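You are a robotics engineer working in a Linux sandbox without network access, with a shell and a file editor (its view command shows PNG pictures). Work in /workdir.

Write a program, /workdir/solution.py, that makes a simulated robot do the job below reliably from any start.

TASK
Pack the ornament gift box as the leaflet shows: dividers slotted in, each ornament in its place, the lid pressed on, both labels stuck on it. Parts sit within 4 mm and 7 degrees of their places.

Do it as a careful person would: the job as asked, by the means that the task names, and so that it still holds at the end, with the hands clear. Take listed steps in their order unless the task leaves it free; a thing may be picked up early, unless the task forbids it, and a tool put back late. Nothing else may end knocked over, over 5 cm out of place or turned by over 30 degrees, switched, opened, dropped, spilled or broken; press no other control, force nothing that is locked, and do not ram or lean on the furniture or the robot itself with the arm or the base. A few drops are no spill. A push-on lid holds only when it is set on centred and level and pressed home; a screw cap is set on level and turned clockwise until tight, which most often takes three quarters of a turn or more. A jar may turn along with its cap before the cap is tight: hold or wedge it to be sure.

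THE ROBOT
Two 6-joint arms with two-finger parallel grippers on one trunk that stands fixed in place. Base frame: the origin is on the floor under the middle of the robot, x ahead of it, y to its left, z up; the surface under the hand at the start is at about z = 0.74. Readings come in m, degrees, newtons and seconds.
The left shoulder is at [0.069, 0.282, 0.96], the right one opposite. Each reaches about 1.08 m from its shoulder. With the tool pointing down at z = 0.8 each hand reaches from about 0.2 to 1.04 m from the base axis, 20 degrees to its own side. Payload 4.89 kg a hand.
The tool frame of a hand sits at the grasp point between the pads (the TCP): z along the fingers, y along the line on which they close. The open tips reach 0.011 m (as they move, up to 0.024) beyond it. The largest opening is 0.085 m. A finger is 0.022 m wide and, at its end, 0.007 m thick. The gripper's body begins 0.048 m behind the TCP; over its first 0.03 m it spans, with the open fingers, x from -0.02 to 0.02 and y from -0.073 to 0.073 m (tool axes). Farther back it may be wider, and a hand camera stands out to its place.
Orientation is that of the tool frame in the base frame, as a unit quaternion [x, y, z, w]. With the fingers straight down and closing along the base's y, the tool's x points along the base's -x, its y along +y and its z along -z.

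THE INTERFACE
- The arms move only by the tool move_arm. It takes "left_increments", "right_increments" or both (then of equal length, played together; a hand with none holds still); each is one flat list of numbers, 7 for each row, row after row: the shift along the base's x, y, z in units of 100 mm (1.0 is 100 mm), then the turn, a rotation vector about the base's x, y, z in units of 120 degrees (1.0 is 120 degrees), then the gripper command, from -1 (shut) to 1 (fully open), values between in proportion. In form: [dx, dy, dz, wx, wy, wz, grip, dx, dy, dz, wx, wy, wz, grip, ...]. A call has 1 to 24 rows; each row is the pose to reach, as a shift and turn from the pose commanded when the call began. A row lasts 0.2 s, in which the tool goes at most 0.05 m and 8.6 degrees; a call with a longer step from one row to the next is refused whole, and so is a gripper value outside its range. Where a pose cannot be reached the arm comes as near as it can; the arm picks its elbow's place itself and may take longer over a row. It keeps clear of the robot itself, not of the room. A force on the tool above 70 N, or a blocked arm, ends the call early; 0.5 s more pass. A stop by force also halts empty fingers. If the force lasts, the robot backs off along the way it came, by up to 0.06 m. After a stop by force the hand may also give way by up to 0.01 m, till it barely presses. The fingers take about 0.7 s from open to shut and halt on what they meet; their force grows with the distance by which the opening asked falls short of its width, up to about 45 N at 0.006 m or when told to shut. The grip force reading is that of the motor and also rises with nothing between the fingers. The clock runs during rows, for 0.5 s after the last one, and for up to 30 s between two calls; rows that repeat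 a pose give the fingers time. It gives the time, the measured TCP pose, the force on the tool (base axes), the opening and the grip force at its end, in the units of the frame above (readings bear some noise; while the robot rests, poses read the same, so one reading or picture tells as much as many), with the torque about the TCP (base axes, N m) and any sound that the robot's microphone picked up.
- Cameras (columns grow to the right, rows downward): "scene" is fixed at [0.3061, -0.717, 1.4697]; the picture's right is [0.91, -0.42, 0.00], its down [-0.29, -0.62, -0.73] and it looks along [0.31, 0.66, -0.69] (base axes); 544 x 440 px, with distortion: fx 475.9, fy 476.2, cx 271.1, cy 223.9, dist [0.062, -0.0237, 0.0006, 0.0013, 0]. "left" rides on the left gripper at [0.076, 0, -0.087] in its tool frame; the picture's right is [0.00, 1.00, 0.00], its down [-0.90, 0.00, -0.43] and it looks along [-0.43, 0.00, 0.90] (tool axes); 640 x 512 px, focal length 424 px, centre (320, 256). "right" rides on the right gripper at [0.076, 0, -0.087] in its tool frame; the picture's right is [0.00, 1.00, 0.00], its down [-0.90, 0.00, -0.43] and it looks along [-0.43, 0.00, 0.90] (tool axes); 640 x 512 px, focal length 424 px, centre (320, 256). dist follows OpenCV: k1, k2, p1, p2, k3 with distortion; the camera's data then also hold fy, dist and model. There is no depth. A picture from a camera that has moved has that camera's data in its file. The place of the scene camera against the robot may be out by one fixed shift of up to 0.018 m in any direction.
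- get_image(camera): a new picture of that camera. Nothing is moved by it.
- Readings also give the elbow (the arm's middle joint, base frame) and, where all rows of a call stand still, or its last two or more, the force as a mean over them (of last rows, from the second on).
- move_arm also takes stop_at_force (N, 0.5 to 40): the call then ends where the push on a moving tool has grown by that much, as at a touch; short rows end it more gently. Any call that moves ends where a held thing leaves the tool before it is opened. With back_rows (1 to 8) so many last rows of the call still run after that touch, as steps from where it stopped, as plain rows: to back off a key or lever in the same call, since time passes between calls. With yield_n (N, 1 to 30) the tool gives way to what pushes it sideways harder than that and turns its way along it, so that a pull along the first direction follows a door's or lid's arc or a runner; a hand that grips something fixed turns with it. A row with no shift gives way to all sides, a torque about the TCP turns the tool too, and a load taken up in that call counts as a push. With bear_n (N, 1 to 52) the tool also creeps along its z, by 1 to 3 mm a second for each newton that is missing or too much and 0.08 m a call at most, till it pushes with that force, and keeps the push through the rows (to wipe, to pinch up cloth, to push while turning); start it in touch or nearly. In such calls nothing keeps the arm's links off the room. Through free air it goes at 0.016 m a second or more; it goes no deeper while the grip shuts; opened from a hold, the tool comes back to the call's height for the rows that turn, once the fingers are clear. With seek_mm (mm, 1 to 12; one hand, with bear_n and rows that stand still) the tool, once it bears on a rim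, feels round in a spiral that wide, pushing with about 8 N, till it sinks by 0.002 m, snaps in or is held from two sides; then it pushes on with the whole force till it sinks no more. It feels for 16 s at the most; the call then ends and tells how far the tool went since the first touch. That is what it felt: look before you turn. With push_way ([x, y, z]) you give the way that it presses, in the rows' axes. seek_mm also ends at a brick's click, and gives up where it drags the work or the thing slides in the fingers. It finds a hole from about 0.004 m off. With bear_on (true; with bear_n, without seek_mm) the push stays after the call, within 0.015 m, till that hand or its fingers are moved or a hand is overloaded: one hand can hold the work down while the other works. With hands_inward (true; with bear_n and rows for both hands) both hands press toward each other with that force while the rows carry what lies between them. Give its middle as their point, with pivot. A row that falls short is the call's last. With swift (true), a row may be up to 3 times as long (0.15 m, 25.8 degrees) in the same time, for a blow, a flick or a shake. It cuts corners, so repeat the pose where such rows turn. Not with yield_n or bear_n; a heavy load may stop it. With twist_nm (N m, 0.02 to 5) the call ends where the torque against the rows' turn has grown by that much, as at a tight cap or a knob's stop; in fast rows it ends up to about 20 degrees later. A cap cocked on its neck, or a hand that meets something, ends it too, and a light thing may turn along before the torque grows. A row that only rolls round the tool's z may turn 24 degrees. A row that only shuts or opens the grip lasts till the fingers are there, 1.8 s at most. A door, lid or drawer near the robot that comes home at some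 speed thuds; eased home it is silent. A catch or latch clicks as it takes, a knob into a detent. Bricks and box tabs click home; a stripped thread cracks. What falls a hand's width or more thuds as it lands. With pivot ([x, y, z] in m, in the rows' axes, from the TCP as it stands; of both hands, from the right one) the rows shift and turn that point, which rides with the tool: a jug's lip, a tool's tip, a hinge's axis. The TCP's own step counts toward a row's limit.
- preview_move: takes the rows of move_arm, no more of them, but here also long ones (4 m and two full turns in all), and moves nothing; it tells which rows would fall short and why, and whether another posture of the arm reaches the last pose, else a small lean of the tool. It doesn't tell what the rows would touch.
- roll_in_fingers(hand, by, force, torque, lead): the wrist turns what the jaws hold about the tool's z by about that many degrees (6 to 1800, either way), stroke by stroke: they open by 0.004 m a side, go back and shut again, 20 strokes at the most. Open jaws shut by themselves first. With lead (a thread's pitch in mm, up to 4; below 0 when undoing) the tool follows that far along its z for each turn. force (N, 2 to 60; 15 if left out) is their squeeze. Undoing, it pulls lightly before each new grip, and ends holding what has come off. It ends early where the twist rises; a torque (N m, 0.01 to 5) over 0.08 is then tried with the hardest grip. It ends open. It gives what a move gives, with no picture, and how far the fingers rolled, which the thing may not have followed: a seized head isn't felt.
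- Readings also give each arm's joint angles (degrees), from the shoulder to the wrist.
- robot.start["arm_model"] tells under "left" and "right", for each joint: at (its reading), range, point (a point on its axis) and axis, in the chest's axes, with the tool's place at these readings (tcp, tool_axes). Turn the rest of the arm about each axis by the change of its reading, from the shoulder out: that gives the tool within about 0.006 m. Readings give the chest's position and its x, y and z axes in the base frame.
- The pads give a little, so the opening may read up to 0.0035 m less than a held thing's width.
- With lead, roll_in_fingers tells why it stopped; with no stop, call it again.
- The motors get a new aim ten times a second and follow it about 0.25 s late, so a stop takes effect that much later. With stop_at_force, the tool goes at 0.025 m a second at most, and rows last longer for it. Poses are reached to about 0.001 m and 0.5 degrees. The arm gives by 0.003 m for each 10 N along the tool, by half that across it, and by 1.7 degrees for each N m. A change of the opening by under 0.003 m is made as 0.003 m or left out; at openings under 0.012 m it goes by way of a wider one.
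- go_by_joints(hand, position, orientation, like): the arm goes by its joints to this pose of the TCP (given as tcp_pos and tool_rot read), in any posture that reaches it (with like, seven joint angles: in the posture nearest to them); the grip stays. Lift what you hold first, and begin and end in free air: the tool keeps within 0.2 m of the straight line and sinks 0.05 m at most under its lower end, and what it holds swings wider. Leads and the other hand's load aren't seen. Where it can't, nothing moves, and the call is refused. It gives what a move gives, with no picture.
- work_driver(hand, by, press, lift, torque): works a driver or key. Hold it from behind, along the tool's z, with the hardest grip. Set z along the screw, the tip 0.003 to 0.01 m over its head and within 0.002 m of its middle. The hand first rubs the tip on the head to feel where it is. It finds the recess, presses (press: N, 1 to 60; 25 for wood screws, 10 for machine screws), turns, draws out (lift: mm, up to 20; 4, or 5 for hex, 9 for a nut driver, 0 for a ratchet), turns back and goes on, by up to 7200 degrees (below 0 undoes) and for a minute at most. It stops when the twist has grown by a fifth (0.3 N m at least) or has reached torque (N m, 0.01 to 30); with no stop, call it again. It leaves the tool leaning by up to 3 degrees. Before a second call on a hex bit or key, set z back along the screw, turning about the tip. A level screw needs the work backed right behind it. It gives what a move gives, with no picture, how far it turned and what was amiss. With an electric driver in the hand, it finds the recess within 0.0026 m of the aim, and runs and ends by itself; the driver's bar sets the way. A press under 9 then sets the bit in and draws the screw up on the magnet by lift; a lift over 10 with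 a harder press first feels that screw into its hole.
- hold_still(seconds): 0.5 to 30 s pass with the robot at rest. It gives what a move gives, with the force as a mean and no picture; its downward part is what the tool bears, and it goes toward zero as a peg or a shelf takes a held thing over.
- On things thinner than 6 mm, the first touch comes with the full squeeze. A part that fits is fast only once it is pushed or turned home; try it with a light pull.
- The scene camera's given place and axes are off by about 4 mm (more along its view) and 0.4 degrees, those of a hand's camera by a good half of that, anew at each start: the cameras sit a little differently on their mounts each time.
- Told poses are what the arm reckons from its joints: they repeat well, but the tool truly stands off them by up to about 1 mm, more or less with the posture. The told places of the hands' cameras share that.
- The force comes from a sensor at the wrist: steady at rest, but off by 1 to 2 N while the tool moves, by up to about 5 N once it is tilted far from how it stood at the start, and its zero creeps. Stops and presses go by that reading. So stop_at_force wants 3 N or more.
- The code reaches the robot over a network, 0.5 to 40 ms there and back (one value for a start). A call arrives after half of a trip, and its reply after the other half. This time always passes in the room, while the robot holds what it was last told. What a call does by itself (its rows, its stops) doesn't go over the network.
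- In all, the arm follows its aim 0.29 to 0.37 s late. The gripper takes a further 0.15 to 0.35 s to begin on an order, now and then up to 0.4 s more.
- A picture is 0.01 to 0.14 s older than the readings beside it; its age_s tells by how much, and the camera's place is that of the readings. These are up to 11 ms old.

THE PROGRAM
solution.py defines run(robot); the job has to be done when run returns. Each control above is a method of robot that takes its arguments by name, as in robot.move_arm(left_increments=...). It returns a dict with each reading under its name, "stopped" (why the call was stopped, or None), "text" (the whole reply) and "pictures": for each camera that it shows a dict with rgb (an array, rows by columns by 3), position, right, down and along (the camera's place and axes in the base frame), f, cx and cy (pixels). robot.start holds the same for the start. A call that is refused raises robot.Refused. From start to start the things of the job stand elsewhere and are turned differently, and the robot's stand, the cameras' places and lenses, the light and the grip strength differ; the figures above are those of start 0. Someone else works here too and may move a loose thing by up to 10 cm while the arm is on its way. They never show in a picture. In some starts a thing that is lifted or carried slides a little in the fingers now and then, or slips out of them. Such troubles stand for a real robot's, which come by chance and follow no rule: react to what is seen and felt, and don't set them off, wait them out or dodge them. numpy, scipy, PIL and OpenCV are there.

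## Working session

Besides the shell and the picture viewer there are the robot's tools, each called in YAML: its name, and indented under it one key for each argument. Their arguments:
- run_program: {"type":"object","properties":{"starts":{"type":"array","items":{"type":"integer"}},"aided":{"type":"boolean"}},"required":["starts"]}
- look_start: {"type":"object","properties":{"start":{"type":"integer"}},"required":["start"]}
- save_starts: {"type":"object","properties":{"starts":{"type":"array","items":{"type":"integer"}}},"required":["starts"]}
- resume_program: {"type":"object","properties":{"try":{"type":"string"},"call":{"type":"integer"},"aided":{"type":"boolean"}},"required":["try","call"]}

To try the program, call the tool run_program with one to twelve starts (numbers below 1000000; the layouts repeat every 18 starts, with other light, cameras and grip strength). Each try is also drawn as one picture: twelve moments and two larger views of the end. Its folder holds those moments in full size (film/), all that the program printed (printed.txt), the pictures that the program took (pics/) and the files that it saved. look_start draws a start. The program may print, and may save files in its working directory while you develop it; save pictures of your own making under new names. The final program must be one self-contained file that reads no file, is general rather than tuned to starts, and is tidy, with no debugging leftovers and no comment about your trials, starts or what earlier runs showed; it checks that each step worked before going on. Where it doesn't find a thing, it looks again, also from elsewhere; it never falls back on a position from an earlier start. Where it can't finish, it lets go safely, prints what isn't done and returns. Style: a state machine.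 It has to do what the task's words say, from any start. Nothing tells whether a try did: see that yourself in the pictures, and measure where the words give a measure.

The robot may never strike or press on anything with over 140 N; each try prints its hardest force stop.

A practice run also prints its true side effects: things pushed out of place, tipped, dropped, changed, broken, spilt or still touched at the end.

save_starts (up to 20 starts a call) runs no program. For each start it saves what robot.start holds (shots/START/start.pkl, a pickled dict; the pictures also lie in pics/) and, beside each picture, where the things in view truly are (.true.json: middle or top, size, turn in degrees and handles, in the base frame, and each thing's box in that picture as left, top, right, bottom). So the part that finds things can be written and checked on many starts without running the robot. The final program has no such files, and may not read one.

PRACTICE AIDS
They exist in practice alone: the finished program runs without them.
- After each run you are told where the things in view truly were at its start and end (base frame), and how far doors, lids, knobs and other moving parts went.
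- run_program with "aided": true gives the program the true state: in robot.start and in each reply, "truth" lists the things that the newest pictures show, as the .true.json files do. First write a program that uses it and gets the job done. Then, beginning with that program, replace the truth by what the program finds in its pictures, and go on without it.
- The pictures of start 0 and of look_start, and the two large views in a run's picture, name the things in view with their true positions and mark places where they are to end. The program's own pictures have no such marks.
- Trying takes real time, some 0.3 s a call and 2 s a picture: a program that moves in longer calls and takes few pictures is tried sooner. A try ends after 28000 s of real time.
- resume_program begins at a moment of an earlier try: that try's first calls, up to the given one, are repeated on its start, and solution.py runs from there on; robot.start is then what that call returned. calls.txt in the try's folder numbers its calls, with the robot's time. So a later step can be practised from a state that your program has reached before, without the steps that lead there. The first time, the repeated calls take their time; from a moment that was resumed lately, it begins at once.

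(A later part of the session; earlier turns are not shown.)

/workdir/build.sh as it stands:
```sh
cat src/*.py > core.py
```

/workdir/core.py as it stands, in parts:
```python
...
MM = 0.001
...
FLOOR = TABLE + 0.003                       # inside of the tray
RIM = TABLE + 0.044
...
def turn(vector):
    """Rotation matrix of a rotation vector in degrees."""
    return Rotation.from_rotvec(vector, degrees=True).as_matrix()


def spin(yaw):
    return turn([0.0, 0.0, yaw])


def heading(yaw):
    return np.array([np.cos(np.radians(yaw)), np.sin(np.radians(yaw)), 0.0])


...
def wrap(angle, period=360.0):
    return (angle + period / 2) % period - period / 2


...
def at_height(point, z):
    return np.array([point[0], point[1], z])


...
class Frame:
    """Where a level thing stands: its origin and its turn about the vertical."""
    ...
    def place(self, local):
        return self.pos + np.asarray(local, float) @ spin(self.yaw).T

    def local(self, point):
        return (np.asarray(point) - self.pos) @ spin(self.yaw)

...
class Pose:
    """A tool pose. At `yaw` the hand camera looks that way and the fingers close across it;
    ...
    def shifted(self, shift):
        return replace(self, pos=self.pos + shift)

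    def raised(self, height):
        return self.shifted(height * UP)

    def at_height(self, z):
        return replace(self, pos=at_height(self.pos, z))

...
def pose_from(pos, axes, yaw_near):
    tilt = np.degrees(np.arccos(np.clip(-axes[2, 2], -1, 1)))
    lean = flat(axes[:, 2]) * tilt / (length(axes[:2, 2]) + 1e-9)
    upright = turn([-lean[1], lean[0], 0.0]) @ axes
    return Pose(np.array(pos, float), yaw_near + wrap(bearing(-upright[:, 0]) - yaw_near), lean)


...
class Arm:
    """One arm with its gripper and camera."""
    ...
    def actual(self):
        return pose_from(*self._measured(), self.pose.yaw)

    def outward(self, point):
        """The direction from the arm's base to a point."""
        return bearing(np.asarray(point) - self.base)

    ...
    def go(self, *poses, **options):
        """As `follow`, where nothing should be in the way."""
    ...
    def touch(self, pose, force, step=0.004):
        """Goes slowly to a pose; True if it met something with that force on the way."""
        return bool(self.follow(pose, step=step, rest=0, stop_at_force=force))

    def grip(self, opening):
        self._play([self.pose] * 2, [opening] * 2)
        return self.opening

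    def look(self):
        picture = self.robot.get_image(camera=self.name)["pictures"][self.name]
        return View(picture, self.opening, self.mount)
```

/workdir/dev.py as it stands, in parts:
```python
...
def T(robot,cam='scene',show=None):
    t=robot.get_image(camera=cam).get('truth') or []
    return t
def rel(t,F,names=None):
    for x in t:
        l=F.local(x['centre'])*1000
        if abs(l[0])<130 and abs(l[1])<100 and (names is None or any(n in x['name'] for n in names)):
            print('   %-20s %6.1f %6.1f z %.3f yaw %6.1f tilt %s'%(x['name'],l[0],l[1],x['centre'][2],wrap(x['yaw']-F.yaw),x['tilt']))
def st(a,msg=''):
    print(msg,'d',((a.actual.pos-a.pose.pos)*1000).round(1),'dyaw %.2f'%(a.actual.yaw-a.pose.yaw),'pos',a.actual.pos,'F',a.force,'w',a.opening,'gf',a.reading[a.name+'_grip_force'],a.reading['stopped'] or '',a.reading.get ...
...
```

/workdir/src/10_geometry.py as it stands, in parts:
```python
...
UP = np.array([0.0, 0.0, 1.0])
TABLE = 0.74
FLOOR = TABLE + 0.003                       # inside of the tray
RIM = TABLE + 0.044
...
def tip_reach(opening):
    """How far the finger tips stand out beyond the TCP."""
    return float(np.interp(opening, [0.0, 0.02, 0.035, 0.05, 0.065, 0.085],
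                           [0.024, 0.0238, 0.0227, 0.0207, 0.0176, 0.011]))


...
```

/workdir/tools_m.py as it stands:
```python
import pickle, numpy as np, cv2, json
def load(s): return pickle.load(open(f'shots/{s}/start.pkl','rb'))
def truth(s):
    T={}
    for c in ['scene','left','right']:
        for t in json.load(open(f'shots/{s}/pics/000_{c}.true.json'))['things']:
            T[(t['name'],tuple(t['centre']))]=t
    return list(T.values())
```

```bash
cd /workdir && cat runs/008_start0/printed.txt | head -80; ls runs/008_start0 runs/008_start0/pics runs/008_start0/film
```

```text
cal d [-0.3  0.4 -0.8] dyaw 0.05 pos [0.6531 0.0052 0.9732] F [ 0.  -0.6  0.3] w 0.0853 gf 0.1  
cal d [ 0.2  0.3 -0.1] dyaw 0.05 pos [0.6536 0.0051 0.8439] F [ 0.6 -0.8  0.8] w 0.0853 gf 0.1  
cal d [-0.1  0.2  0.6] dyaw 0.23 pos [ 0.6858 -0.0444  0.8446] F [-0.4 -0.4 -0.2] w 0.0853 gf 0.1  
cal d [-0.4  0.3  0.4] dyaw 0.23 pos [ 0.6855 -0.0443  0.9744] F [-0.3 -0.6 -0.5] w 0.0853 gf 0.1  
mount [-0.87   -0.754  -7.7946 -0.0453 -0.0157  0.0105] Frame(pos=array([ 0.6737, -0.0162,  0.784 ]), yaw=np.float64(-93.18264295404575)) 0.11702702400362942 [np.float64(1.0), np.float64(0.94), np.float64(0.91), np.float64(1.0)]
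grip d [-0.1  0.  -0.3] dyaw 0.13 pos [ 0.7949 -0.0172  0.7877] F [ 0.  -0.5  0.1] w 0.0029 gf 38.9  
lift d [-0.1  0.  -0.1] dyaw 0.13 pos [ 0.7949 -0.0172  0.8179] F [-0.2 -0.2 -0.8] w 0.0029 gf 39.5  
over d [-0.1  0.3 -0.4] dyaw 0.18 pos [ 0.6736 -0.0159  0.8316] F [-0.2 -1.2  0.3] w 0.0029 gf 39.6  
down d [0. 0. 0.] dyaw 0.00 pos [ 0.6738 -0.0155  0.8234] F [ 0.3 -0.4  0.2] w 0.0029 gf 40.4 stopped in row 5 (right hand): the force on the tool changed by as much as was asked; the commanded pose now lies on the row's line, as far along as the tool got 
bout the tool's z of: [240.0, -110.0]
chest position: [0.0, -0.0001, 0.96]
chest axes: [[1.0, 0.0, 0.0], [0.0, 1.0, 0.0], [0.0, 0.0, 1.0]]
stopped in row 5 (right hand): the force on the tool changed by as much as was asked; the commanded pose now lies on the row's line, as far along as the tool got
   large kraft tray        0.8    0.3 z 0.762 yaw    0.2 tilt 0
   long divider           -0.2    0.3 z 0.782 yaw    0.2 tilt 11
grip d [-0.2 -0.8 -0.8] dyaw -0.19 pos [ 0.8291 -0.0374  0.7872] F [ 0.  -1.  -0.2] w 0.0029 gf 40.0  
lift d [-0.4 -0.6 -0.5] dyaw -0.19 pos [ 0.8289 -0.0372  0.8175] F [ 0.4 -0.7 -0.7] w 0.0029 gf 39.1  
over d [-0.4 -0.2 -0.7] dyaw -0.03 pos [ 0.6502 -0.0725  0.8313] F [ 0.2 -0.8  0.1] w 0.0029 gf 39.6  
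down d [0. 0. 0.] dyaw 0.00 pos [ 0.6507 -0.0724  0.8044] F [-0.4 -1.1  1.3] w 0.0029 gf 39.6 stopped in row 9 (right hand): the force on the tool changed by as much as was asked; the commanded pose now lies on the row's line, as far along as the tool got 
bout the tool's z of: [150.0, -190.0]
chest position: [0.0, -0.0001, 0.96]
chest axes: [[1.0, 0.0, 0.0], [0.0, 1.0, 0.0], [0.0, 0.0, 1.0]]
stopped in row 9 (right hand): the force on the tool changed by as much as was asked; the commanded pose now lies on the row's line, as far along as the tool got
   large kraft tray        0.8    0.3 z 0.762 yaw    0.2 tilt 0
   long divider           -1.3    1.2 z 0.782 yaw    0.2 tilt 11
   short divider          54.9    0.3 z 0.771 yaw  -89.8 tilt 11
grip d [-0.3 -0.5 -0.1] dyaw -0.35 pos [ 0.863  -0.0365  0.7879] F [-0.2 -0.9  0.7] w 0.0029 gf 39.2  
lift d [-0.3 -0.4 -0.2] dyaw -0.35 pos [ 0.863  -0.0364  0.8178] F [-0.3 -0.3 -0.6] w 0.0029 gf 39.9  
over d [-0.4 -0.4  0.4] dyaw -0.25 pos [0.6565 0.0417 0.8324] F [ 0.  -1.4 -0.2] w 0.0029 gf 39.4  
down d [0. 0. 0.] dyaw 0.00 pos [0.657  0.0418 0.8267] F [ 0.2 -1.3  1.5] w 0.0029 gf 39.4 stopped in row 4 (right hand): the force on the tool changed by as much as was asked; the commanded pose now lies on the row's line, as far along as the tool got 
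bout the tool's z of: [140.0, -200.0]
chest position: [0.0, -0.0001, 0.96]
chest axes: [[1.0, 0.0, 0.0], [0.0, 1.0, 0.0], [0.0, 0.0, 1.0]]
stopped in row 4 (right hand): the force on the tool changed by as much as was asked; the commanded pose now lies on the row's line, as far along as the tool got
   large kraft tray       -0.2    0.3 z 0.762 yaw    0.2 tilt 0
   long divider           -2.2    0.2 z 0.782 yaw   -0.8 tilt 11
   short divider          53.9    0.3 z 0.770 yaw  -89.8 tilt 11
   short divider         -59.4    1.0 z 0.792 yaw  -90.8 tilt 11
runs/008_start0:
calls.txt
film
film.png
pics
printed.txt
solution.py

runs/008_start0/film:
00_0s.png
01_5s.png
02_23s.png
03_29s.png
04_35s.png
05_43s.png
06_49s.png
07_57s.png
08_62s.png
09_71s.png
10_77s.png
11_77s.png

runs/008_start0/pics:
000_left.json
000_left.png
000_right.json
000_right.png
000_scene.json
000_scene.png
003_right.json
003_right.png
006_right.json
006_right.png
010_right.json
010_right.png
012_right.json
012_right.png
021_right.json
021_right.png
027_right.json
027_right.png
028_scene.json
028_scene.png
037_right.json
037_right.png
043_right.json
043_right.png
044_scene.json
044_scene.png
053_right.json
053_right.png
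059_right.json
059_right.png
060_scene.json
060_scene.png
```

```bash
cd /workdir && cat mont.py; python3 mont.py runs/008_start0/pics 2 021_right 027_right 037_right 043_right; ls tmp | head -50; python3 -c "
from tools_m import *
for x in truth(0): print(x)
" | cut -c1-260
```

```text
import sys
from geo import *
# mont.py dir cols name1 name2 ...  (pickles) -> tmp/a.png
d=sys.argv[1]; n=int(sys.argv[2]); ims=[]
for k in sys.argv[3:]:
    if k.endswith('.png'): im=cv2.imread(f'{d}/{k}')
    else: im=lp(f'{d}/pic_{k}.pkl')['rgb'][::-1,::-1,::-1]
    im=cv2.resize(gam(im,0.75),(640,512)); cv2.putText(im,k,(5,500),0,0.6,(0,255,255),1); ims.append(im)
while len(ims)%n: ims.append(ims[0]*0)
cv2.imwrite('tmp/a.png',np.vstack([np.hstack(ims[i:i+n]) for i in range(0,len(ims),n)]))
a.png
b.png
c.png
d.png
m0.png
m1.png
m2.png
{'name': 'large kraft tray', 'centre': [0.674, -0.017, 0.762], 'size': [0.224, 0.164, 0.044], 'yaw': -93.0, 'tilt': 0, 'foot_top_z': [0.74, 0.784], 'box': [309, 185, 561, 352]}
{'name': 'long divider', 'centre': [0.795, -0.017, 0.764], 'size': [0.216, 0.003, 0.036], 'yaw': -89.0, 'tilt': 0, 'foot_top_z': [0.746, 0.782], 'box': [318, 354, 463, 380]}
{'name': 'short divider', 'centre': [0.829, -0.016, 0.764], 'size': [0.156, 0.003, 0.036], 'yaw': -89.0, 'tilt': 0, 'foot_top_z': [0.746, 0.782], 'box': [343, 377, 471, 403]}
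{'name': 'short divider', 'centre': [0.863, -0.015, 0.764], 'size': [0.156, 0.003, 0.036], 'yaw': -89.0, 'tilt': 0, 'foot_top_z': [0.746, 0.782], 'box': [343, 400, 476, 424]}
{'name': 'red bauble', 'centre': [0.613, 0.172, 0.764], 'size': [0.035, 0.035, 0.04], 'yaw': 70.0, 'tilt': 0, 'foot_top_z': [0.744, 0.784], 'box': [599, 200, 640, 236]}
{'name': 'red bauble', 'centre': [0.479, 0.311, 0.76], 'size': [0.035, 0.035, 0.04], 'yaw': 46.0, 'tilt': 0, 'foot_top_z': [0.74, 0.78]}
{'name': 'gold bauble', 'centre': [0.717, 0.26, 0.764], 'size': [0.035, 0.035, 0.04], 'yaw': -2.0, 'tilt': 0, 'foot_top_z': [0.744, 0.784]}
{'name': 'gold bauble', 'centre': [0.827, 0.187, 0.764], 'size': [0.035, 0.035, 0.04], 'yaw': -169.0, 'tilt': 0, 'foot_top_z': [0.744, 0.784], 'box': [562, 371, 596, 402]}
{'name': 'red yarn ball', 'centre': [0.83, 0.093, 0.756], 'size': [0.034, 0.034, 0.034], 'yaw': 101.0, 'tilt': 137, 'foot_top_z': [0.729, 0.783]}
{'name': 'red yarn ball', 'centre': [0.407, 0.286, 0.756], 'size': [0.034, 0.034, 0.034], 'yaw': -175.0, 'tilt': 16, 'foot_top_z': [0.733, 0.779]}
{'name': 'gilded pine cone', 'centre': [0.731, 0.325, 0.759], 'size': [0.032, 0.032, 0.038], 'yaw': -180.0, 'tilt': 90, 'foot_top_z': [0.738, 0.78]}
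{'name': 'gilded pine cone', 'centre': [0.732, 0.205, 0.759], 'size': [0.032, 0.032, 0.038], 'yaw': 0.0, 'tilt': 90, 'foot_top_z': [0.738, 0.78], 'box': [598, 303, 640, 334]}
{'name': 'berry sprig', 'centre': [0.717, 0.413, 0.757], 'size': [0.032, 0.102, 0.029], 'yaw': 57.0, 'tilt': 4, 'foot_top_z': [0.739, 0.774]}
{'name': 'cinnamon bundle', 'centre': [0.845, 0.329, 0.756], 'size': [0.1, 0.028, 0.024], 'yaw': -90.0, 'tilt': 0, 'foot_top_z': [0.744, 0.768]}
{'name': 'berry sprig', 'centre': [0.509, 0.053, 0.754], 'size': [0.032, 0.102, 0.029], 'yaw': 179.0, 'tilt': 0, 'foot_top_z': [0.74, 0.769], 'box': [462, 84, 574, 125]}
{'name': 'cinnamon bundle', 'centre': [1.006, 0.342, 0.752], 'size': [0.1, 0.028, 0.024], 'yaw': -86.0, 'tilt': 0, 'foot_top_z': [0.74, 0.764]}Traceback (most recent call last):
  File "/workdir/mont.py", line 7, in <module>
    else: im=lp(f'{d}/pic_{k}.pkl')['rgb'][::-1,::-1,::-1]
             ~~^^^^^^^^^^^^^^^^^^^^
  File "/workdir/geo.py", line 21, in lp
    def lp(f): return pickle.load(open(f,'rb'))['P']
                                  ~~~~^^^^^^^^
FileNotFoundError: [Errno 2] No such file or directory: 'runs/008_start0/pics/pic_021_right.pkl'
```

View /workdir/tmp/a.png

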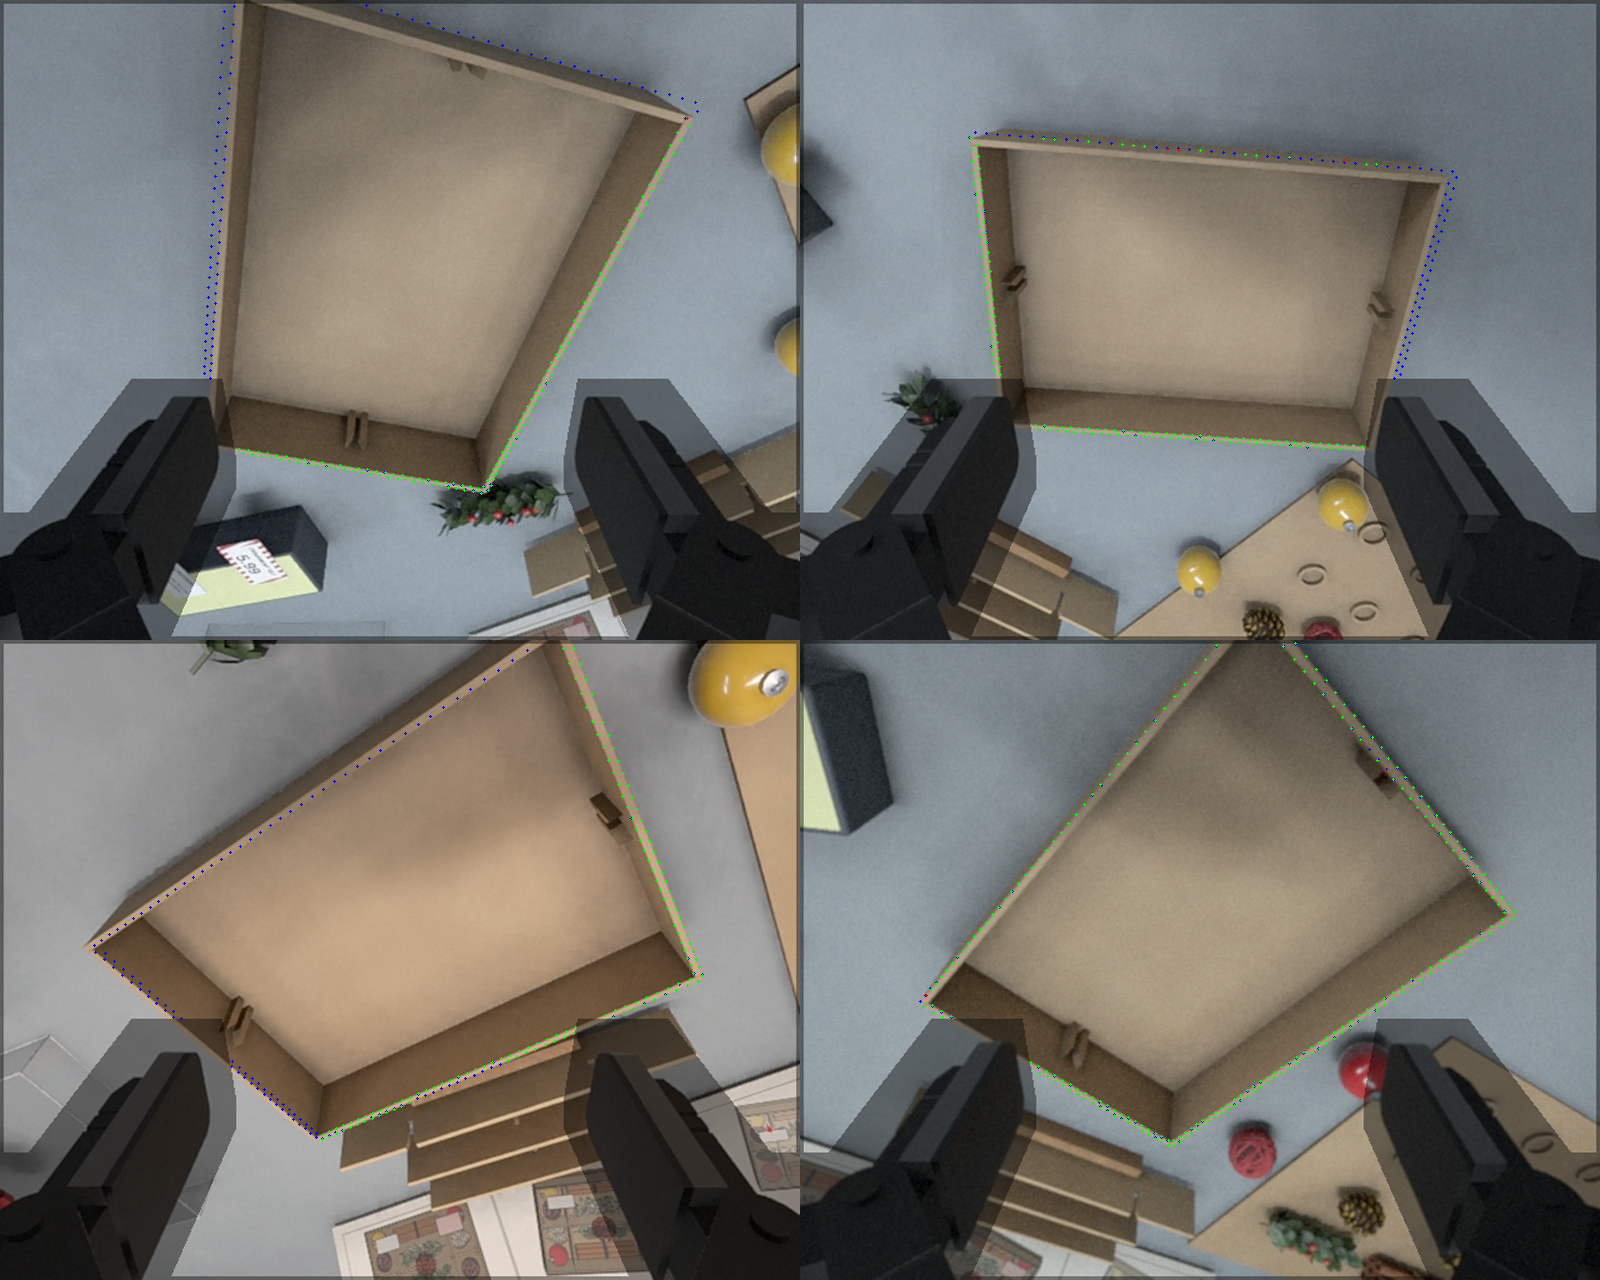

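```bash
cd /workdir && python3 mont.py runs/008_start0/pics 2 021_right.png 027_right.png 037_right.png 043_right.png
```

```text
(no output)
```

View /workdir/tmp/a.png

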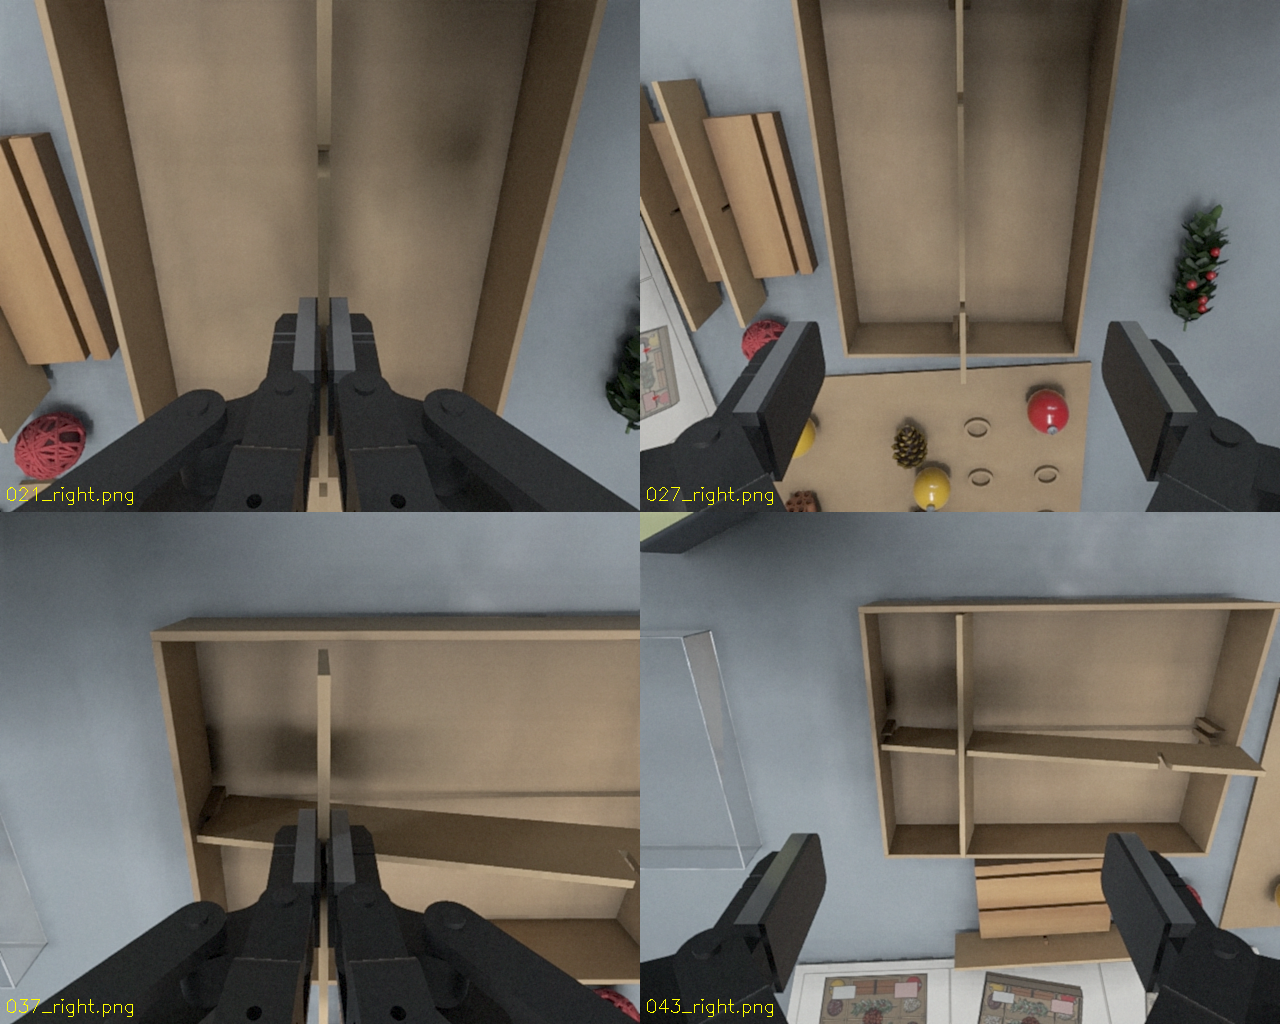

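```bash
cd /workdir && cat >> dev.py <<'EOF'
class Hold:
    def __init__(s,pose,pos,yaw):
        ax=spin(yaw); s.pos=(pose.pos-pos)@ax; s.axes=ax.T@pose.axes; s.yaw=pose.yaw-yaw
    def pose(s,pos,yaw,tip=(0,0,0)):
        ax=spin(yaw)@turn(tip)
        return pose_from(pos+ax@s.pos,ax@s.axes,yaw+s.yaw)
def near(a,pos,yaw,period=180):
    r=a.outward(pos); return r+wrap(yaw-r,period)
def get(t,name): return [x for x in t if name in x['name']]
def trayF(t):
    x=get(t,'kraft tray')[0]; return Frame(at_height(x['centre'],RIM),x['yaw'])
def ins(R,F,x,half,local,dyaw,off):
    c=np.array(x['centre']); yaw=near(R,c,x['yaw'])
    p=Pose(at_height(c+heading(yaw)*off,0.782-0.018+0.024),yaw)
    R.go(R.pose.at_height(0.9),p.at_height(0.9),p.raised(0.04),opening=0.018); R.go(p,step=0.02)
    R.grip(0); st(R,'grip'); H=Hold(R.actual,at_height(c,0.746),yaw)
    R.go(p.raised(0.03),step=0.01); R.go(p.at_height(0.87))
    goal=at_height(F.place(local),FLOOR); gy=near(R,goal,F.yaw+dyaw); a=heading(gy)
    tilt=np.degrees(0.006/half)
    q=lambda s,z,t: H.pose(at_height(goal+a*s,z),gy,(0,t,0))
    R.go(q(-0.005,0.83,tilt),q(-0.005,RIM+0.012,tilt))
    print(R.touch(q(-0.005,RIM+0.002,tilt),5)); st(R,'end in')
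    R.go(q(0.0022,RIM+0.002,tilt),step=0.003); st(R,'pushed')
    print(R.touch(q(0.0022,RIM-0.004,0),5)); st(R,'level')
    print(R.touch(q(0.0012,RIM-0.008,0),5))
    print(R.touch(q(0.0012,FLOOR-0.003,0),10)); st(R,'down'); print((R.actual.pos-q(0,FLOOR,0).pos)*1000)
    R.grip(0.012); R.go(R.pose.at_height(0.93)); R.grip(0.085); R.look()
EOF
cat > solution.py <<'EOF'
import sys; sys.path.insert(0,'/workdir')
from dev import *
def run(robot):
    L,R=Arm(robot,'left'),Arm(robot,'right')
    t=robot.start['truth']; F=trayF(t)
    L.go(Pose(np.array([0.45,0.35,1.05]),0))
    ins(R,F,get(t,'long divider')[0],0.108,(0,0,0),0,0)
    for k,x in enumerate(get(t,'short divider')):
        t=T(robot); F=trayF(t); rel(t,F); print(F)
        ld=F.local(get(t,'long divider')[0]['centre'])[0]
        ins(R,F,x,0.078,(0.0573*(1-2*k)+ld,0,0),90,-0.02)
    t=T(robot); F=trayF(t); rel(t,F); print(F)
    R.go(Pose(np.array([0.5,-0.3,1.05]),0))
EOF
```

```text
(no output)
```

run_program:
  starts: [0]
  aided: true

```text
start 0: the program crashed; ended at 60 s after 37 calls; force stops 0; side effects: none; picture: runs/009_start0/film.png
truly, at the start (base frame, m): large kraft tray middle [0.674, -0.017, 0.762], turned -93.0 degrees; long divider middle [0.795, -0.017, 0.764], turned -89.0 degrees; short divider middle [0.829, -0.016, 0.764], turned -89.0 degrees; short divider middle [0.863, -0.015, 0.764], turned -89.0 degrees; red bauble middle [0.613, 0.172, 0.764], turned 70.0 degrees; red bauble middle [0.479, 0.311, 0.76], turned 46.0 degrees; gold bauble middle [0.717, 0.26, 0.764], turned -2.0 degrees; gold bauble middle [0.827, 0.187, 0.764], turned -169.0 degrees; red yarn ball middle [0.83, 0.093, 0.756], turned 101.0 degrees; red yarn ball middle [0.407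, 0.286, 0.756], turned -175.0 degrees; gilded pine cone middle [0.731, 0.325, 0.759], turned -180.0 degrees; gilded pine cone middle [0.732, 0.205, 0.759], turned 0.0 degrees; berry sprig middle [0.717, 0.413, 0.757], turned 57.0 degrees; cinnamon bundle middle [0.845, 0.329, 0.756], turned -90.0 degrees; berry sprig middle [0.509, 0.053, 0.754], turned 179.0 degrees; cinnamon bundle middle [1.006, 0.342, 0.752], turned -86.0 degrees
truly, at the end (base frame, m): large kraft tray middle [0.676, -0.015, 0.762], turned -92.0 degrees; long divider middle [0.675, -0.014, 0.762], turned -92.0 degrees; short divider middle [0.672, -0.072, 0.762], turned 177.0 degrees; short divider middle [0.862, -0.016, 0.764], turned -89.0 degrees; red bauble middle [0.613, 0.172, 0.764], turned 70.0 degrees; red bauble middle [0.479, 0.311, 0.76], turned 46.0 degrees; gold bauble middle [0.717, 0.26, 0.764], turned -2.0 degrees; gold bauble middle [0.827, 0.187, 0.764], turned -169.0 degrees; red yarn ball middle [0.407, 0.286, 0.756], turned -175.0 degrees; gilded pine cone middle [0.731, 0.325, 0.759], turned -180.0 degrees; gilded pine cone middle [0.732, 0.205, 0.759], turned 0.0 degrees; berry sprig middle [0.717, 0.413, 0.757], turned 57.0 degrees; cinnamon bundle middle [0.845, 0.329, 0.756], turned -90.0 degrees; berry sprig middle [0.509, 0.053, 0.754], turned 179.0 degrees; cinnamon bundle middle [1.006, 0.342, 0.752], turned -86.0 degrees; striped price label middle [0.473, -0.164, 0.78], turned 19.0 degrees
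 w 0.0029 gf 39.5  
False
end in d [-0.4  0.7 -0.2] dyaw 0.03 pos [ 0.6735 -0.0187  0.8276] F [-0.2 -1.2  0.4] w 0.0029 gf 39.4  
pushed d [ 0.1 -0.5 -0.3] dyaw 0.03 pos [ 0.6744 -0.0127  0.8275] F [-0.3 -1.1 -0.2] w 0.0029 gf 40.0  
False
level d [-0.1  0.3 -0. ] dyaw 0.19 pos [ 0.674  -0.0142  0.8219] F [-0.1 -1.   0.3] w 0.0029 gf 39.6  
False
False
down d [0.5 0.5 3.9] dyaw 0.19 pos [ 0.6746 -0.015   0.7858] F [-1.  -2.3  6. ] w 0.0029 gf 39.8  
[0.5791 1.7007 0.9   ]
   large kraft tray        0.0    0.0 z 0.762 yaw    0.0 tilt 0
   long divider            0.0    0.0 z 0.762 yaw    0.0 tilt 0
Frame(pos=array([ 0.674, -0.015,  0.784]), yaw=-93.0)
grip d [-0.1  0.3  0.3] dyaw -0.03 pos [ 0.8292 -0.0357  0.7883] F [ 0.1 -1.   0. ] w 0.0029 gf 39.1  
False
end in d [-0.5  0.3  0.6] dyaw 0.06 pos [ 0.6491 -0.0707  0.8303] F [-0.3 -1.1  0.2] w 0.0029 gf 39.7  
pushed d [0.2 0.1 0. ] dyaw 0.06 pos [ 0.657  -0.0712  0.8297] F [-0.9 -1.2 -0.7] w 0.0029 gf 40.1  
False
level d [0.2 0.2 0.5] dyaw -0.07 pos [ 0.6537 -0.071   0.8228] F [-0.7 -0.4 -0.1] w 0.0029 gf 39.5  
False
True
down d [0. 0. 0.] dyaw 0.00 pos [ 0.6533 -0.071   0.7865] F [-0.3 -1.4  1. ] w 0.0029 gf 39.7 stopped in row 10 (right hand): the force on the tool changed by as much as was asked; the commanded pose now lies on the row's line, as far along as the tool got 
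[1.9648 0.0468 1.2   ]
   large kraft tray        0.0    0.0 z 0.762 yaw    0.0 tilt 0
   long divider           -1.0   -1.0 z 0.762 yaw    0.0 tilt 0
   short divider          57.1   -2.0 z 0.762 yaw  -91.0 tilt 0
Frame(pos=array([ 0.676, -0.015,  0.784]), yaw=-92.0)
grip d [-0.6 -0.2 -0.6] dyaw 0.21 pos [ 0.8627 -0.0352  0.7874] F [ 0.3 -1.1  0.8] w 0.0029 gf 40.1  
Traceback (most recent call last):
  File "solution.py", line 11, in run
    ins(R,F,x,0.078,(0.0573*(1-2*k)+ld,0,0),90,-0.02)
    ~~~^^^^^^^^^^^^^^^^^^^^^^^^^^^^^^^^^^^^^^^^^^^^^^
  File "/workdir/dev.py", line 40, in ins
    R.go(p.raised(0.03),step=0.01); R.go(p.at_height(0.87))
    ~~~~^^^^^^^^^^^^^^^^^^^^^^^^^^
  File "/workdir/core.py", line 440, in go
    raise Trouble(f"the {self.name} arm stopped: {stopped}")
core.Trouble: the right arm stopped: stopped in row 5 (right hand): the held thing left the tool; the commanded pose is now the measured one
```

```bash
cd /workdir && tail -8 runs/009_start0/calls.txt | cut -c1-300; cat > solution.py <<'EOF'
import sys; sys.path.insert(0,'/workdir')
from dev import *
def run(robot):
    L,R=Arm(robot,'left'),Arm(robot,'right')
    print(robot.start['text'])
    R.grip(0.018); R.look()
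    t=T(robot); F=trayF(t); rel(t,F); print(F)
    x=[x for x in get(t,'short divider') if x['centre'][0]>0.8][0]; print(x)
    ins(R,F,x,0.078,(-0.0573,0,0),90,-0.02)
    t=T(robot); F=trayF(t); rel(t,F); print(F)
    R.go(Pose(np.array([0.5,-0.3,1.05]),0))
EOF
```

```text
30 49.3 s move_arm
31 51.4 s move_arm
32 51.4 s get_image
33 51.4 s get_image
34 55.5 s move_arm
35 57.0 s move_arm
36 58.6 s move_arm
37 59.9 s move_arm
```

resume_program:
  try: "009_start0"
  call: 37
  aided: true

```text
start 0: the program ran to its end; ended at 89 s after 20 calls; force stops 0; side effects: none; picture: runs/010_start0/film.png
truly, at the start (base frame, m): large kraft tray middle [0.674, -0.017, 0.762], turned -93.0 degrees; long divider middle [0.795, -0.017, 0.764], turned -89.0 degrees; short divider middle [0.829, -0.016, 0.764], turned -89.0 degrees; short divider middle [0.863, -0.015, 0.764], turned -89.0 degrees; red bauble middle [0.613, 0.172, 0.764], turned 70.0 degrees; red bauble middle [0.479, 0.311, 0.76], turned 46.0 degrees; gold bauble middle [0.717, 0.26, 0.764], turned -2.0 degrees; gold bauble middle [0.827, 0.187, 0.764], turned -169.0 degrees; red yarn ball middle [0.83, 0.093, 0.756], turned 101.0 degrees; red yarn ball middle [0.407, 0.286, 0.756], turned -175.0 degrees; gilded pine cone middle [0.731, 0.325, 0.759], turned -180.0 degrees; gilded pine cone middle [0.732, 0.205, 0.759], turned 0.0 degrees; berry sprig middle [0.717, 0.413, 0.757], turned 57.0 degrees; cinnamon bundle middle [0.845, 0.329, 0.756], turned -90.0 degrees; berry sprig middle [0.509, 0.053, 0.754], turned 179.0 degrees; cinnamon bundle middle [1.006, 0.342, 0.752], turned -86.0 degrees
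truly, at the end (base frame, m): large kraft tray middle [0.677, -0.015, 0.762], turned -93.0 degrees; long divider middle [0.677, -0.015, 0.762], turned -93.0 degrees; short divider middle [0.674, -0.072, 0.762], turned 177.0 degrees; short divider middle [0.68, 0.042, 0.762], turned 178.0 degrees; red bauble middle [0.613, 0.172, 0.764], turned 70.0 degrees; red bauble middle [0.479, 0.311, 0.76], turned 46.0 degrees; gold bauble middle [0.717, 0.26, 0.764], turned -2.0 degrees; gold bauble middle [0.827, 0.187, 0.764], turned -169.0 degrees; red yarn ball middle [0.83, 0.093, 0.756], turned 101.0 degrees; red yarn ball middle [0.407, 0.286, 0.756], turned -175.0 degrees; gilded pine cone middle [0.731, 0.325, 0.759], turned -180.0 degrees; gilded pine cone middle [0.732, 0.205, 0.759], turned 0.0 degrees; berry sprig middle [0.717, 0.413, 0.757], turned 57.0 degrees; cinnamon bundle middle [0.845, 0.329, 0.756], turned -90.0 degrees; berry sprig middle [0.509, 0.053, 0.754], turned 179.0 degrees; cinnamon bundle middle [1.006, 0.342, 0.752], turned -86.0 degrees
time: 59.9
left_tcp_pos: [0.4498, 0.3503, 1.0502]
left_tool_rot: [0.001, 1.0, 0.0, 0.0]
left_ft_force: [0.0, -0.1, 0.2]
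left_wrist_torque: [0.0, 0.0, 0.0]
left_gripper_width: 0.0853
left_grip_force: 0.0
left_joint angles: [-9.6, -15.2, 0.0, 116.7, 101.5, 90.0, -9.7]
left_elbow: [-0.0492, 0.3937, 1.3701]
right_tcp_pos: [0.8627, -0.035, 0.8173]
right_tool_rot: [0.715, -0.699, -0.001, -0.001]
right_ft_force: [0.4, -0.5, -0.6]
right_wrist_torque: [0.08, 0.06, 0.0]
right_gripper_width: 0.0
right_grip_force: 35.9
right_joint angles: [16.9, 67.6, 0.0, 31.6, 99.3, 89.9, -74.3]
right_elbow: [0.4341, -0.2988, 1.122]
right joints allow a turn about the tool's z of: [250.0, -100.0]
chest position: [0.0, -0.0001, 0.96]
chest axes: [[1.0, 0.0, 0.0], [0.0, 1.0, 0.0], [0.0, 0.0, 1.0]]
stopped in row 5 (right hand): the held thing left the tool; the commanded pose is now the measured one
   large kraft tray        0.0    0.0 z 0.762 yaw    0.0 tilt 0
   long divider           -1.0   -1.0 z 0.762 yaw    0.0 tilt 0
   short divider          57.1   -2.0 z 0.762 yaw  -91.0 tilt 0
Frame(pos=array([ 0.676, -0.015,  0.784]), yaw=-92.0)
{'name': 'short divider', 'centre': [0.862, -0.016, 0.764], 'size': [0.156, 0.003, 0.036], 'yaw': -89.0, 'tilt': 0, 'foot_top_z': [0.746, 0.782]}
grip d [-0.3 -0.3  0.1] dyaw -0.19 pos [ 0.862  -0.0363  0.7881] F [0.2 0.1 0.2] w 0.0029 gf 39.7  
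False
end in d [0.3 0.  0.2] dyaw 0.01 pos [0.6563 0.0434 0.8297] F [-0.3 -0.7  0.3] w 0.0029 gf 39.3  
pushed d [-0.3 -0.4  0.1] dyaw 0.01 pos [0.6629 0.0427 0.8296] F [ 0.1 -1.1 -0.3] w 0.0029 gf 39.4  
False
level d [0.2 0.4 0.1] dyaw 0.01 pos [0.6601 0.0437 0.8222] F [ 0.  -0.9 -0.4] w 0.0029 gf 39.7  
False
False
down d [0.3 0.1 3.8] dyaw 0.01 pos [0.6592 0.0434 0.7859] F [-1.6 -2.4  6.8] w 0.0029 gf 39.2  
[1.4724 0.0725 0.8   ]
   large kraft tray        0.0    0.0 z 0.762 yaw    0.0 tilt 0
   long divider            0.0    0.0 z 0.762 yaw    0.0 tilt 0
   short divider          57.1   -0.0 z 0.762 yaw  -90.0 tilt 2
   short divider         -57.1    0.0 z 0.762 yaw  -89.0 tilt 0
Frame(pos=array([ 0.677, -0.015,  0.784]), yaw=-93.0)
```

```bash
cd /workdir && sed -i 's/^FLOOR = TABLE + 0.003 /FLOOR = TABLE + 0.004 /' src/10_geometry.py && sh build.sh && tail -2 runs/010_start0/calls.txt && cat >> dev.py <<'EOF'
def ball(L,F,x,local,dyaw,w,below,cz=None,release=0.004,look=True):
    c=np.array(x['centre'],float)
    if cz: c[2]+=cz
    goal=at_height(F.place([*local,0]),FLOOR+w/2); gy=near(L,goal,F.yaw+dyaw)
    yaw=near(L,c,gy)
    p=Pose(c+UP*(tip_reach(w)-below),yaw)
    L.go(L.pose.at_height(0.9),p.at_height(0.9),p.raised(0.04),opening=w+0.02); L.go(p,step=0.02)
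    L.grip(w-0.003); st(L,'grip '+x['name'])
    L.go(p.raised(0.03),step=0.01); L.go(p.at_height(0.87))
    q=Pose(goal+UP*(tip_reach(w)-below),gy)
    L.go(q.at_height(0.87),q.raised(0.04))
    hit=L.touch(q,4); print('hit',hit,'left mm',((L.actual.pos-q.pos)*1000).round(1),L.force)
    if hit: L.go(L.pose.raised(0.002))
    L.grip(L.opening+release); st(L,'open')
    if look: L.look()
    L.go(L.pose.raised(0.02),step=0.01);L.go(L.pose.at_height(0.9))
EOF
cat > solution.py <<'EOF'
import sys; sys.path.insert(0,'/workdir')
from dev import *
def run(robot):
    L,R=Arm(robot,'left'),Arm(robot,'right')
    t=T(robot); F=trayF(t); print(F)
    t0=pickle.load(open('/workdir/tmp/t0.pkl','rb'))
    ball(L,F,get(t0,'yarn')[1],(-0.084,0.0248),90,0.034,0.002)
    rel(T(robot),F,['yarn','bauble'])
    ball(L,F,get(t0,'gold')[0],(-0.084,0.0605),90,0.035,0.002,cz=-0.0025)
    rel(T(robot),F,['yarn','bauble'])
    ball(L,F,get(t0,'red bauble')[0],(-0.084,-0.0605),90,0.035,0.002,cz=-0.0025)
    rel(T(robot),F,['yarn','bauble'])
    robot.hold_still(seconds=10)
    L.grip(0.085); L.look()
    rel(T(robot),F,['yarn','bauble'])
EOF
python3 -c "
from tools_m import *
import pickle
pickle.dump(truth(0),open('tmp/t0.pkl','wb'))"
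```

```text
56 86.3 s get_image
57 88.9 s move_arm
```

resume_program:
  try: "010_start0"
  call: 57
  aided: true

```text
start 0: the program ran to its end; ended at 156 s after 44 calls; force stops 0; side effects: none; picture: runs/011_start0/film.png
truly, at the start (base frame, m): large kraft tray middle [0.674, -0.017, 0.762], turned -93.0 degrees; long divider middle [0.795, -0.017, 0.764], turned -89.0 degrees; short divider middle [0.829, -0.016, 0.764], turned -89.0 degrees; short divider middle [0.863, -0.015, 0.764], turned -89.0 degrees; red bauble middle [0.613, 0.172, 0.764], turned 70.0 degrees; red bauble middle [0.479, 0.311, 0.76], turned 46.0 degrees; gold bauble middle [0.717, 0.26, 0.764], turned -2.0 degrees; gold bauble middle [0.827, 0.187, 0.764], turned -169.0 degrees; red yarn ball middle [0.83, 0.093, 0.756], turned 101.0 degrees; red yarn ball middle [0.407, 0.286, 0.756], turned -175.0 degrees; gilded pine cone middle [0.731, 0.325, 0.759], turned -180.0 degrees; gilded pine cone middle [0.732, 0.205, 0.759], turned 0.0 degrees; berry sprig middle [0.717, 0.413, 0.757], turned 57.0 degrees; cinnamon bundle middle [0.845, 0.329, 0.756], turned -90.0 degrees; berry sprig middle [0.509, 0.053, 0.754], turned 179.0 degrees; cinnamon bundle middle [1.006, 0.342, 0.752], turned -86.0 degrees
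truly, at the end (base frame, m): large kraft tray middle [0.679, -0.008, 0.762], turned -93.0 degrees; long divider middle [0.678, -0.008, 0.762], turned -93.0 degrees; short divider middle [0.676, -0.066, 0.762], turned 177.0 degrees; short divider middle [0.681, 0.049, 0.762], turned 178.0 degrees; red bauble middle [0.622, 0.075, 0.764], turned 70.0 degrees; gold bauble middle [0.744, 0.068, 0.764], turned -1.0 degrees; gold bauble middle [0.827, 0.187, 0.764], turned -169.0 degrees; red yarn ball middle [0.83, 0.093, 0.756], turned 101.0 degrees; red yarn ball middle [0.702, 0.077, 0.761], turned -174.0 degrees; gilded pine cone middle [0.732, 0.205, 0.759], turned 0.0 degrees; cinnamon bundle middle [0.845, 0.329, 0.756], turned -90.0 degrees; berry sprig middle [0.509, 0.053, 0.754], turned 179.0 degrees; cinnamon bundle middle [1.006, 0.342, 0.752], turned -86.0 degrees; striped price label middle [0.473, -0.164, 0.78], turned 19.0 degrees; plain caution label middle [0.494, -0.224, 0.78], turned 19.0 degrees; clear rosette lid middle [0.672, -0.35, 0.766], turned -94.0 degrees
Frame(pos=array([ 0.678, -0.014,  0.784]), yaw=-93.0)
grip red yarn ball d [-0.1 -0.2  0.4] dyaw 0.25 pos [0.4069 0.2858 0.7772] F [ 0.4 -0.3  1.1] w 0.0307 gf 1.9  
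hit True left mm [ 0.  -0.1 20. ] [ 0.3 -0.3  0.8]
open d [0.  0.1 0.2] dyaw 0.00 pos [0.7072 0.0686 0.804 ] F [ 0.1 -0.5 -0.1] w 0.0348 gf 0.0  
   red yarn ball         -84.7   29.6 z 0.760 yaw  -84.0 tilt 16
grip gold bauble d [0.3 0.  0.3] dyaw -0.32 pos [0.7173 0.26   0.7825] F [-0.2 -0.5  0.8] w 0.0348 gf 16.6  
hit True left mm [-0.4 -0.3 19.3] [-0.3 -0.5  1. ]
open d [ 0.   0.1 -0.2] dyaw 0.11 pos [0.7424 0.0665 0.8033] F [ 0.  -0.4  0.2] w 0.0389 gf 0.1  
   gold bauble           -84.4   62.7 z 0.764 yaw   92.0 tilt 11
   red yarn ball         -90.1   19.3 z 0.761 yaw  -81.0 tilt 25
grip red bauble d [ 0.6  0.5 -0.3] dyaw 0.14 pos [0.6136 0.1725 0.7819] F [ 0.1 -0.4  0.3] w 0.0348 gf 17.1  
hit True left mm [ 0.4  0.6 19.2] [ 0.2 -0.9  1.5]
open d [-0.1  0.1  0.1] dyaw 0.11 pos [0.6223 0.0738 0.8035] F [-0.1 -0.4 -0.1] w 0.0389 gf 0.0  
   red bauble            -85.9  -60.6 z 0.764 yaw  163.0 tilt 5
   gold bauble           -85.3   61.6 z 0.764 yaw   92.0 tilt 12
   red yarn ball         -92.1   19.2 z 0.761 yaw  -81.0 tilt 25
   red bauble            -85.9  -60.6 z 0.764 yaw  163.0 tilt 5
   gold bauble           -85.3   61.6 z 0.764 yaw   92.0 tilt 12
   red yarn ball         -92.1   19.2 z 0.761 yaw  -81.0 tilt 25
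```

```bash
cd /workdir && ls runs/011_start0/pics/*left.png; python3 mont.py runs/011_start0/pics 2 $(cd runs/011_start0/pics; ls *left.png | tail -4)
```

```text
runs/011_start0/pics/087_left.png
runs/011_start0/pics/103_left.png
runs/011_start0/pics/118_left.png
runs/011_start0/pics/125_left.png
```

View /workdir/tmp/a.png

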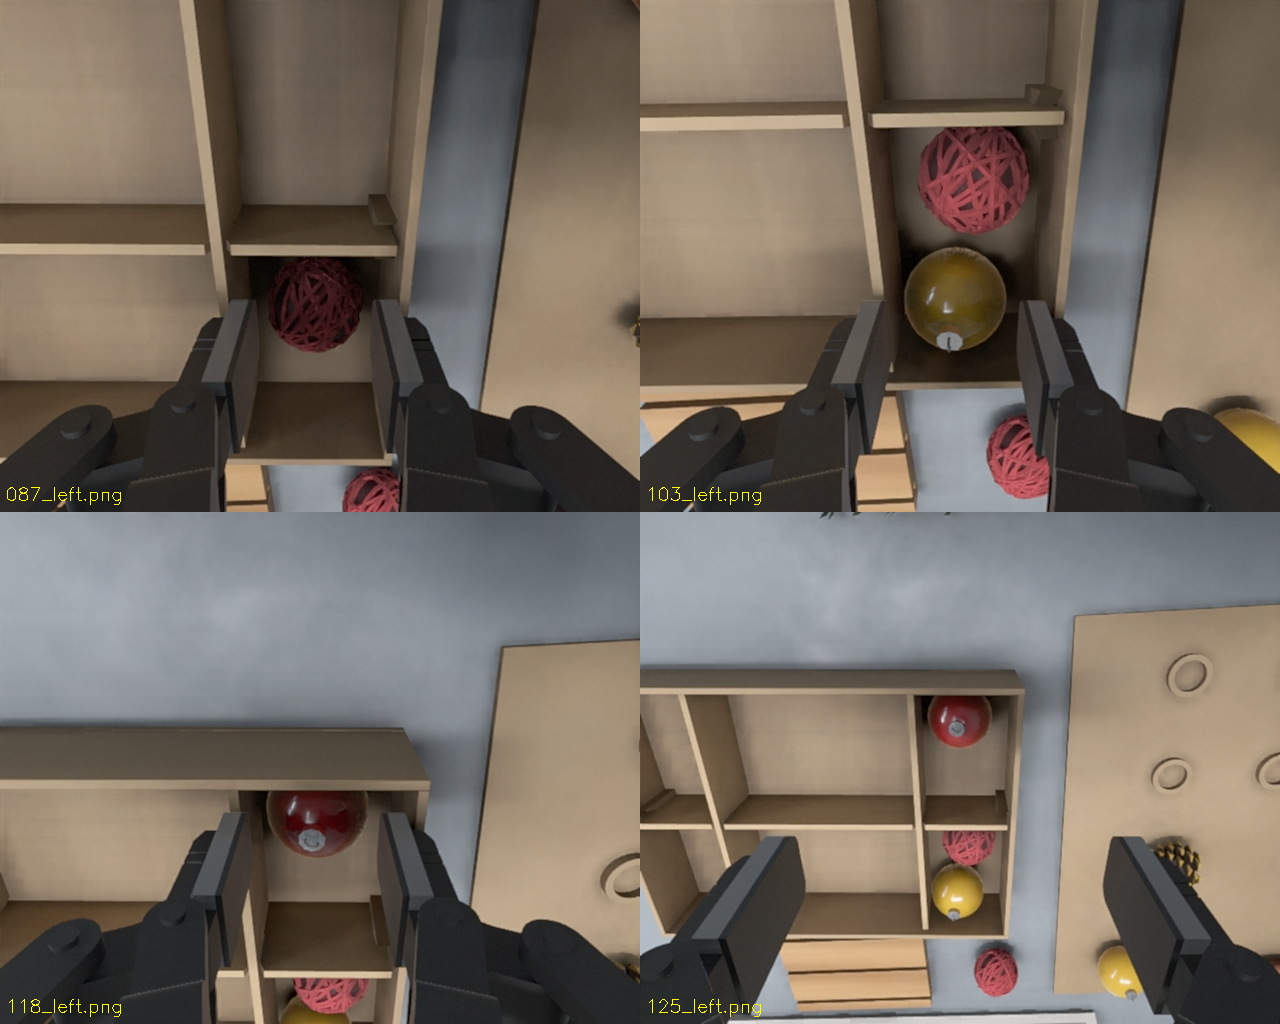

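```bash
cd /workdir && cat > solution.py <<'EOF'
import sys; sys.path.insert(0,'/workdir')
from dev import *
def run(robot):
    L,R=Arm(robot,'left'),Arm(robot,'right')
    R.go(Pose(np.array([0.55,-0.45,0.95]),0),opening=0.0)
    R.go(Pose(np.array([0.55,-0.5,0.78]),0)); R.touch(R.pose.at_height(0.75),4); print('top',R.actual.pos,R.force); z0=R.actual.pos[2]
    R.go(R.pose.at_height(0.85))
    for yaw in (0,90):
      R.go(R.pose.at_height(0.85),Pose(np.array([0.55,-0.72,0.85]),yaw),Pose(np.array([0.55,-0.72,z0-0.003]),yaw))
      R.touch(Pose(np.array([0.55,-0.5,z0-0.003]),yaw),4,step=0.02); y0=R.actual.pos[1]; print('edge',y0)
      for d in (2,4,6,8,11,15,20,25,30,36,44):
        y=R.actual.pos[1]-0.012
        R.go(Pose(np.array([0.55,y,R.pose.pos[2]]),yaw),Pose(np.array([0.55,y,z0-d*MM]),yaw))
        R.touch(Pose(np.array([0.55,y0+0.01,z0-d*MM]),yaw),4,step=0.002); print(yaw,d,round((z0-R.actual.pos[2])*1000,1),round((y0-R.actual.pos[1])*1000,1),R.force)
      R.go(R.pose.shifted([0,-0.02,0]))
    R.go(R.pose.at_height(0.9))
EOF
```

```text
(no output)
```

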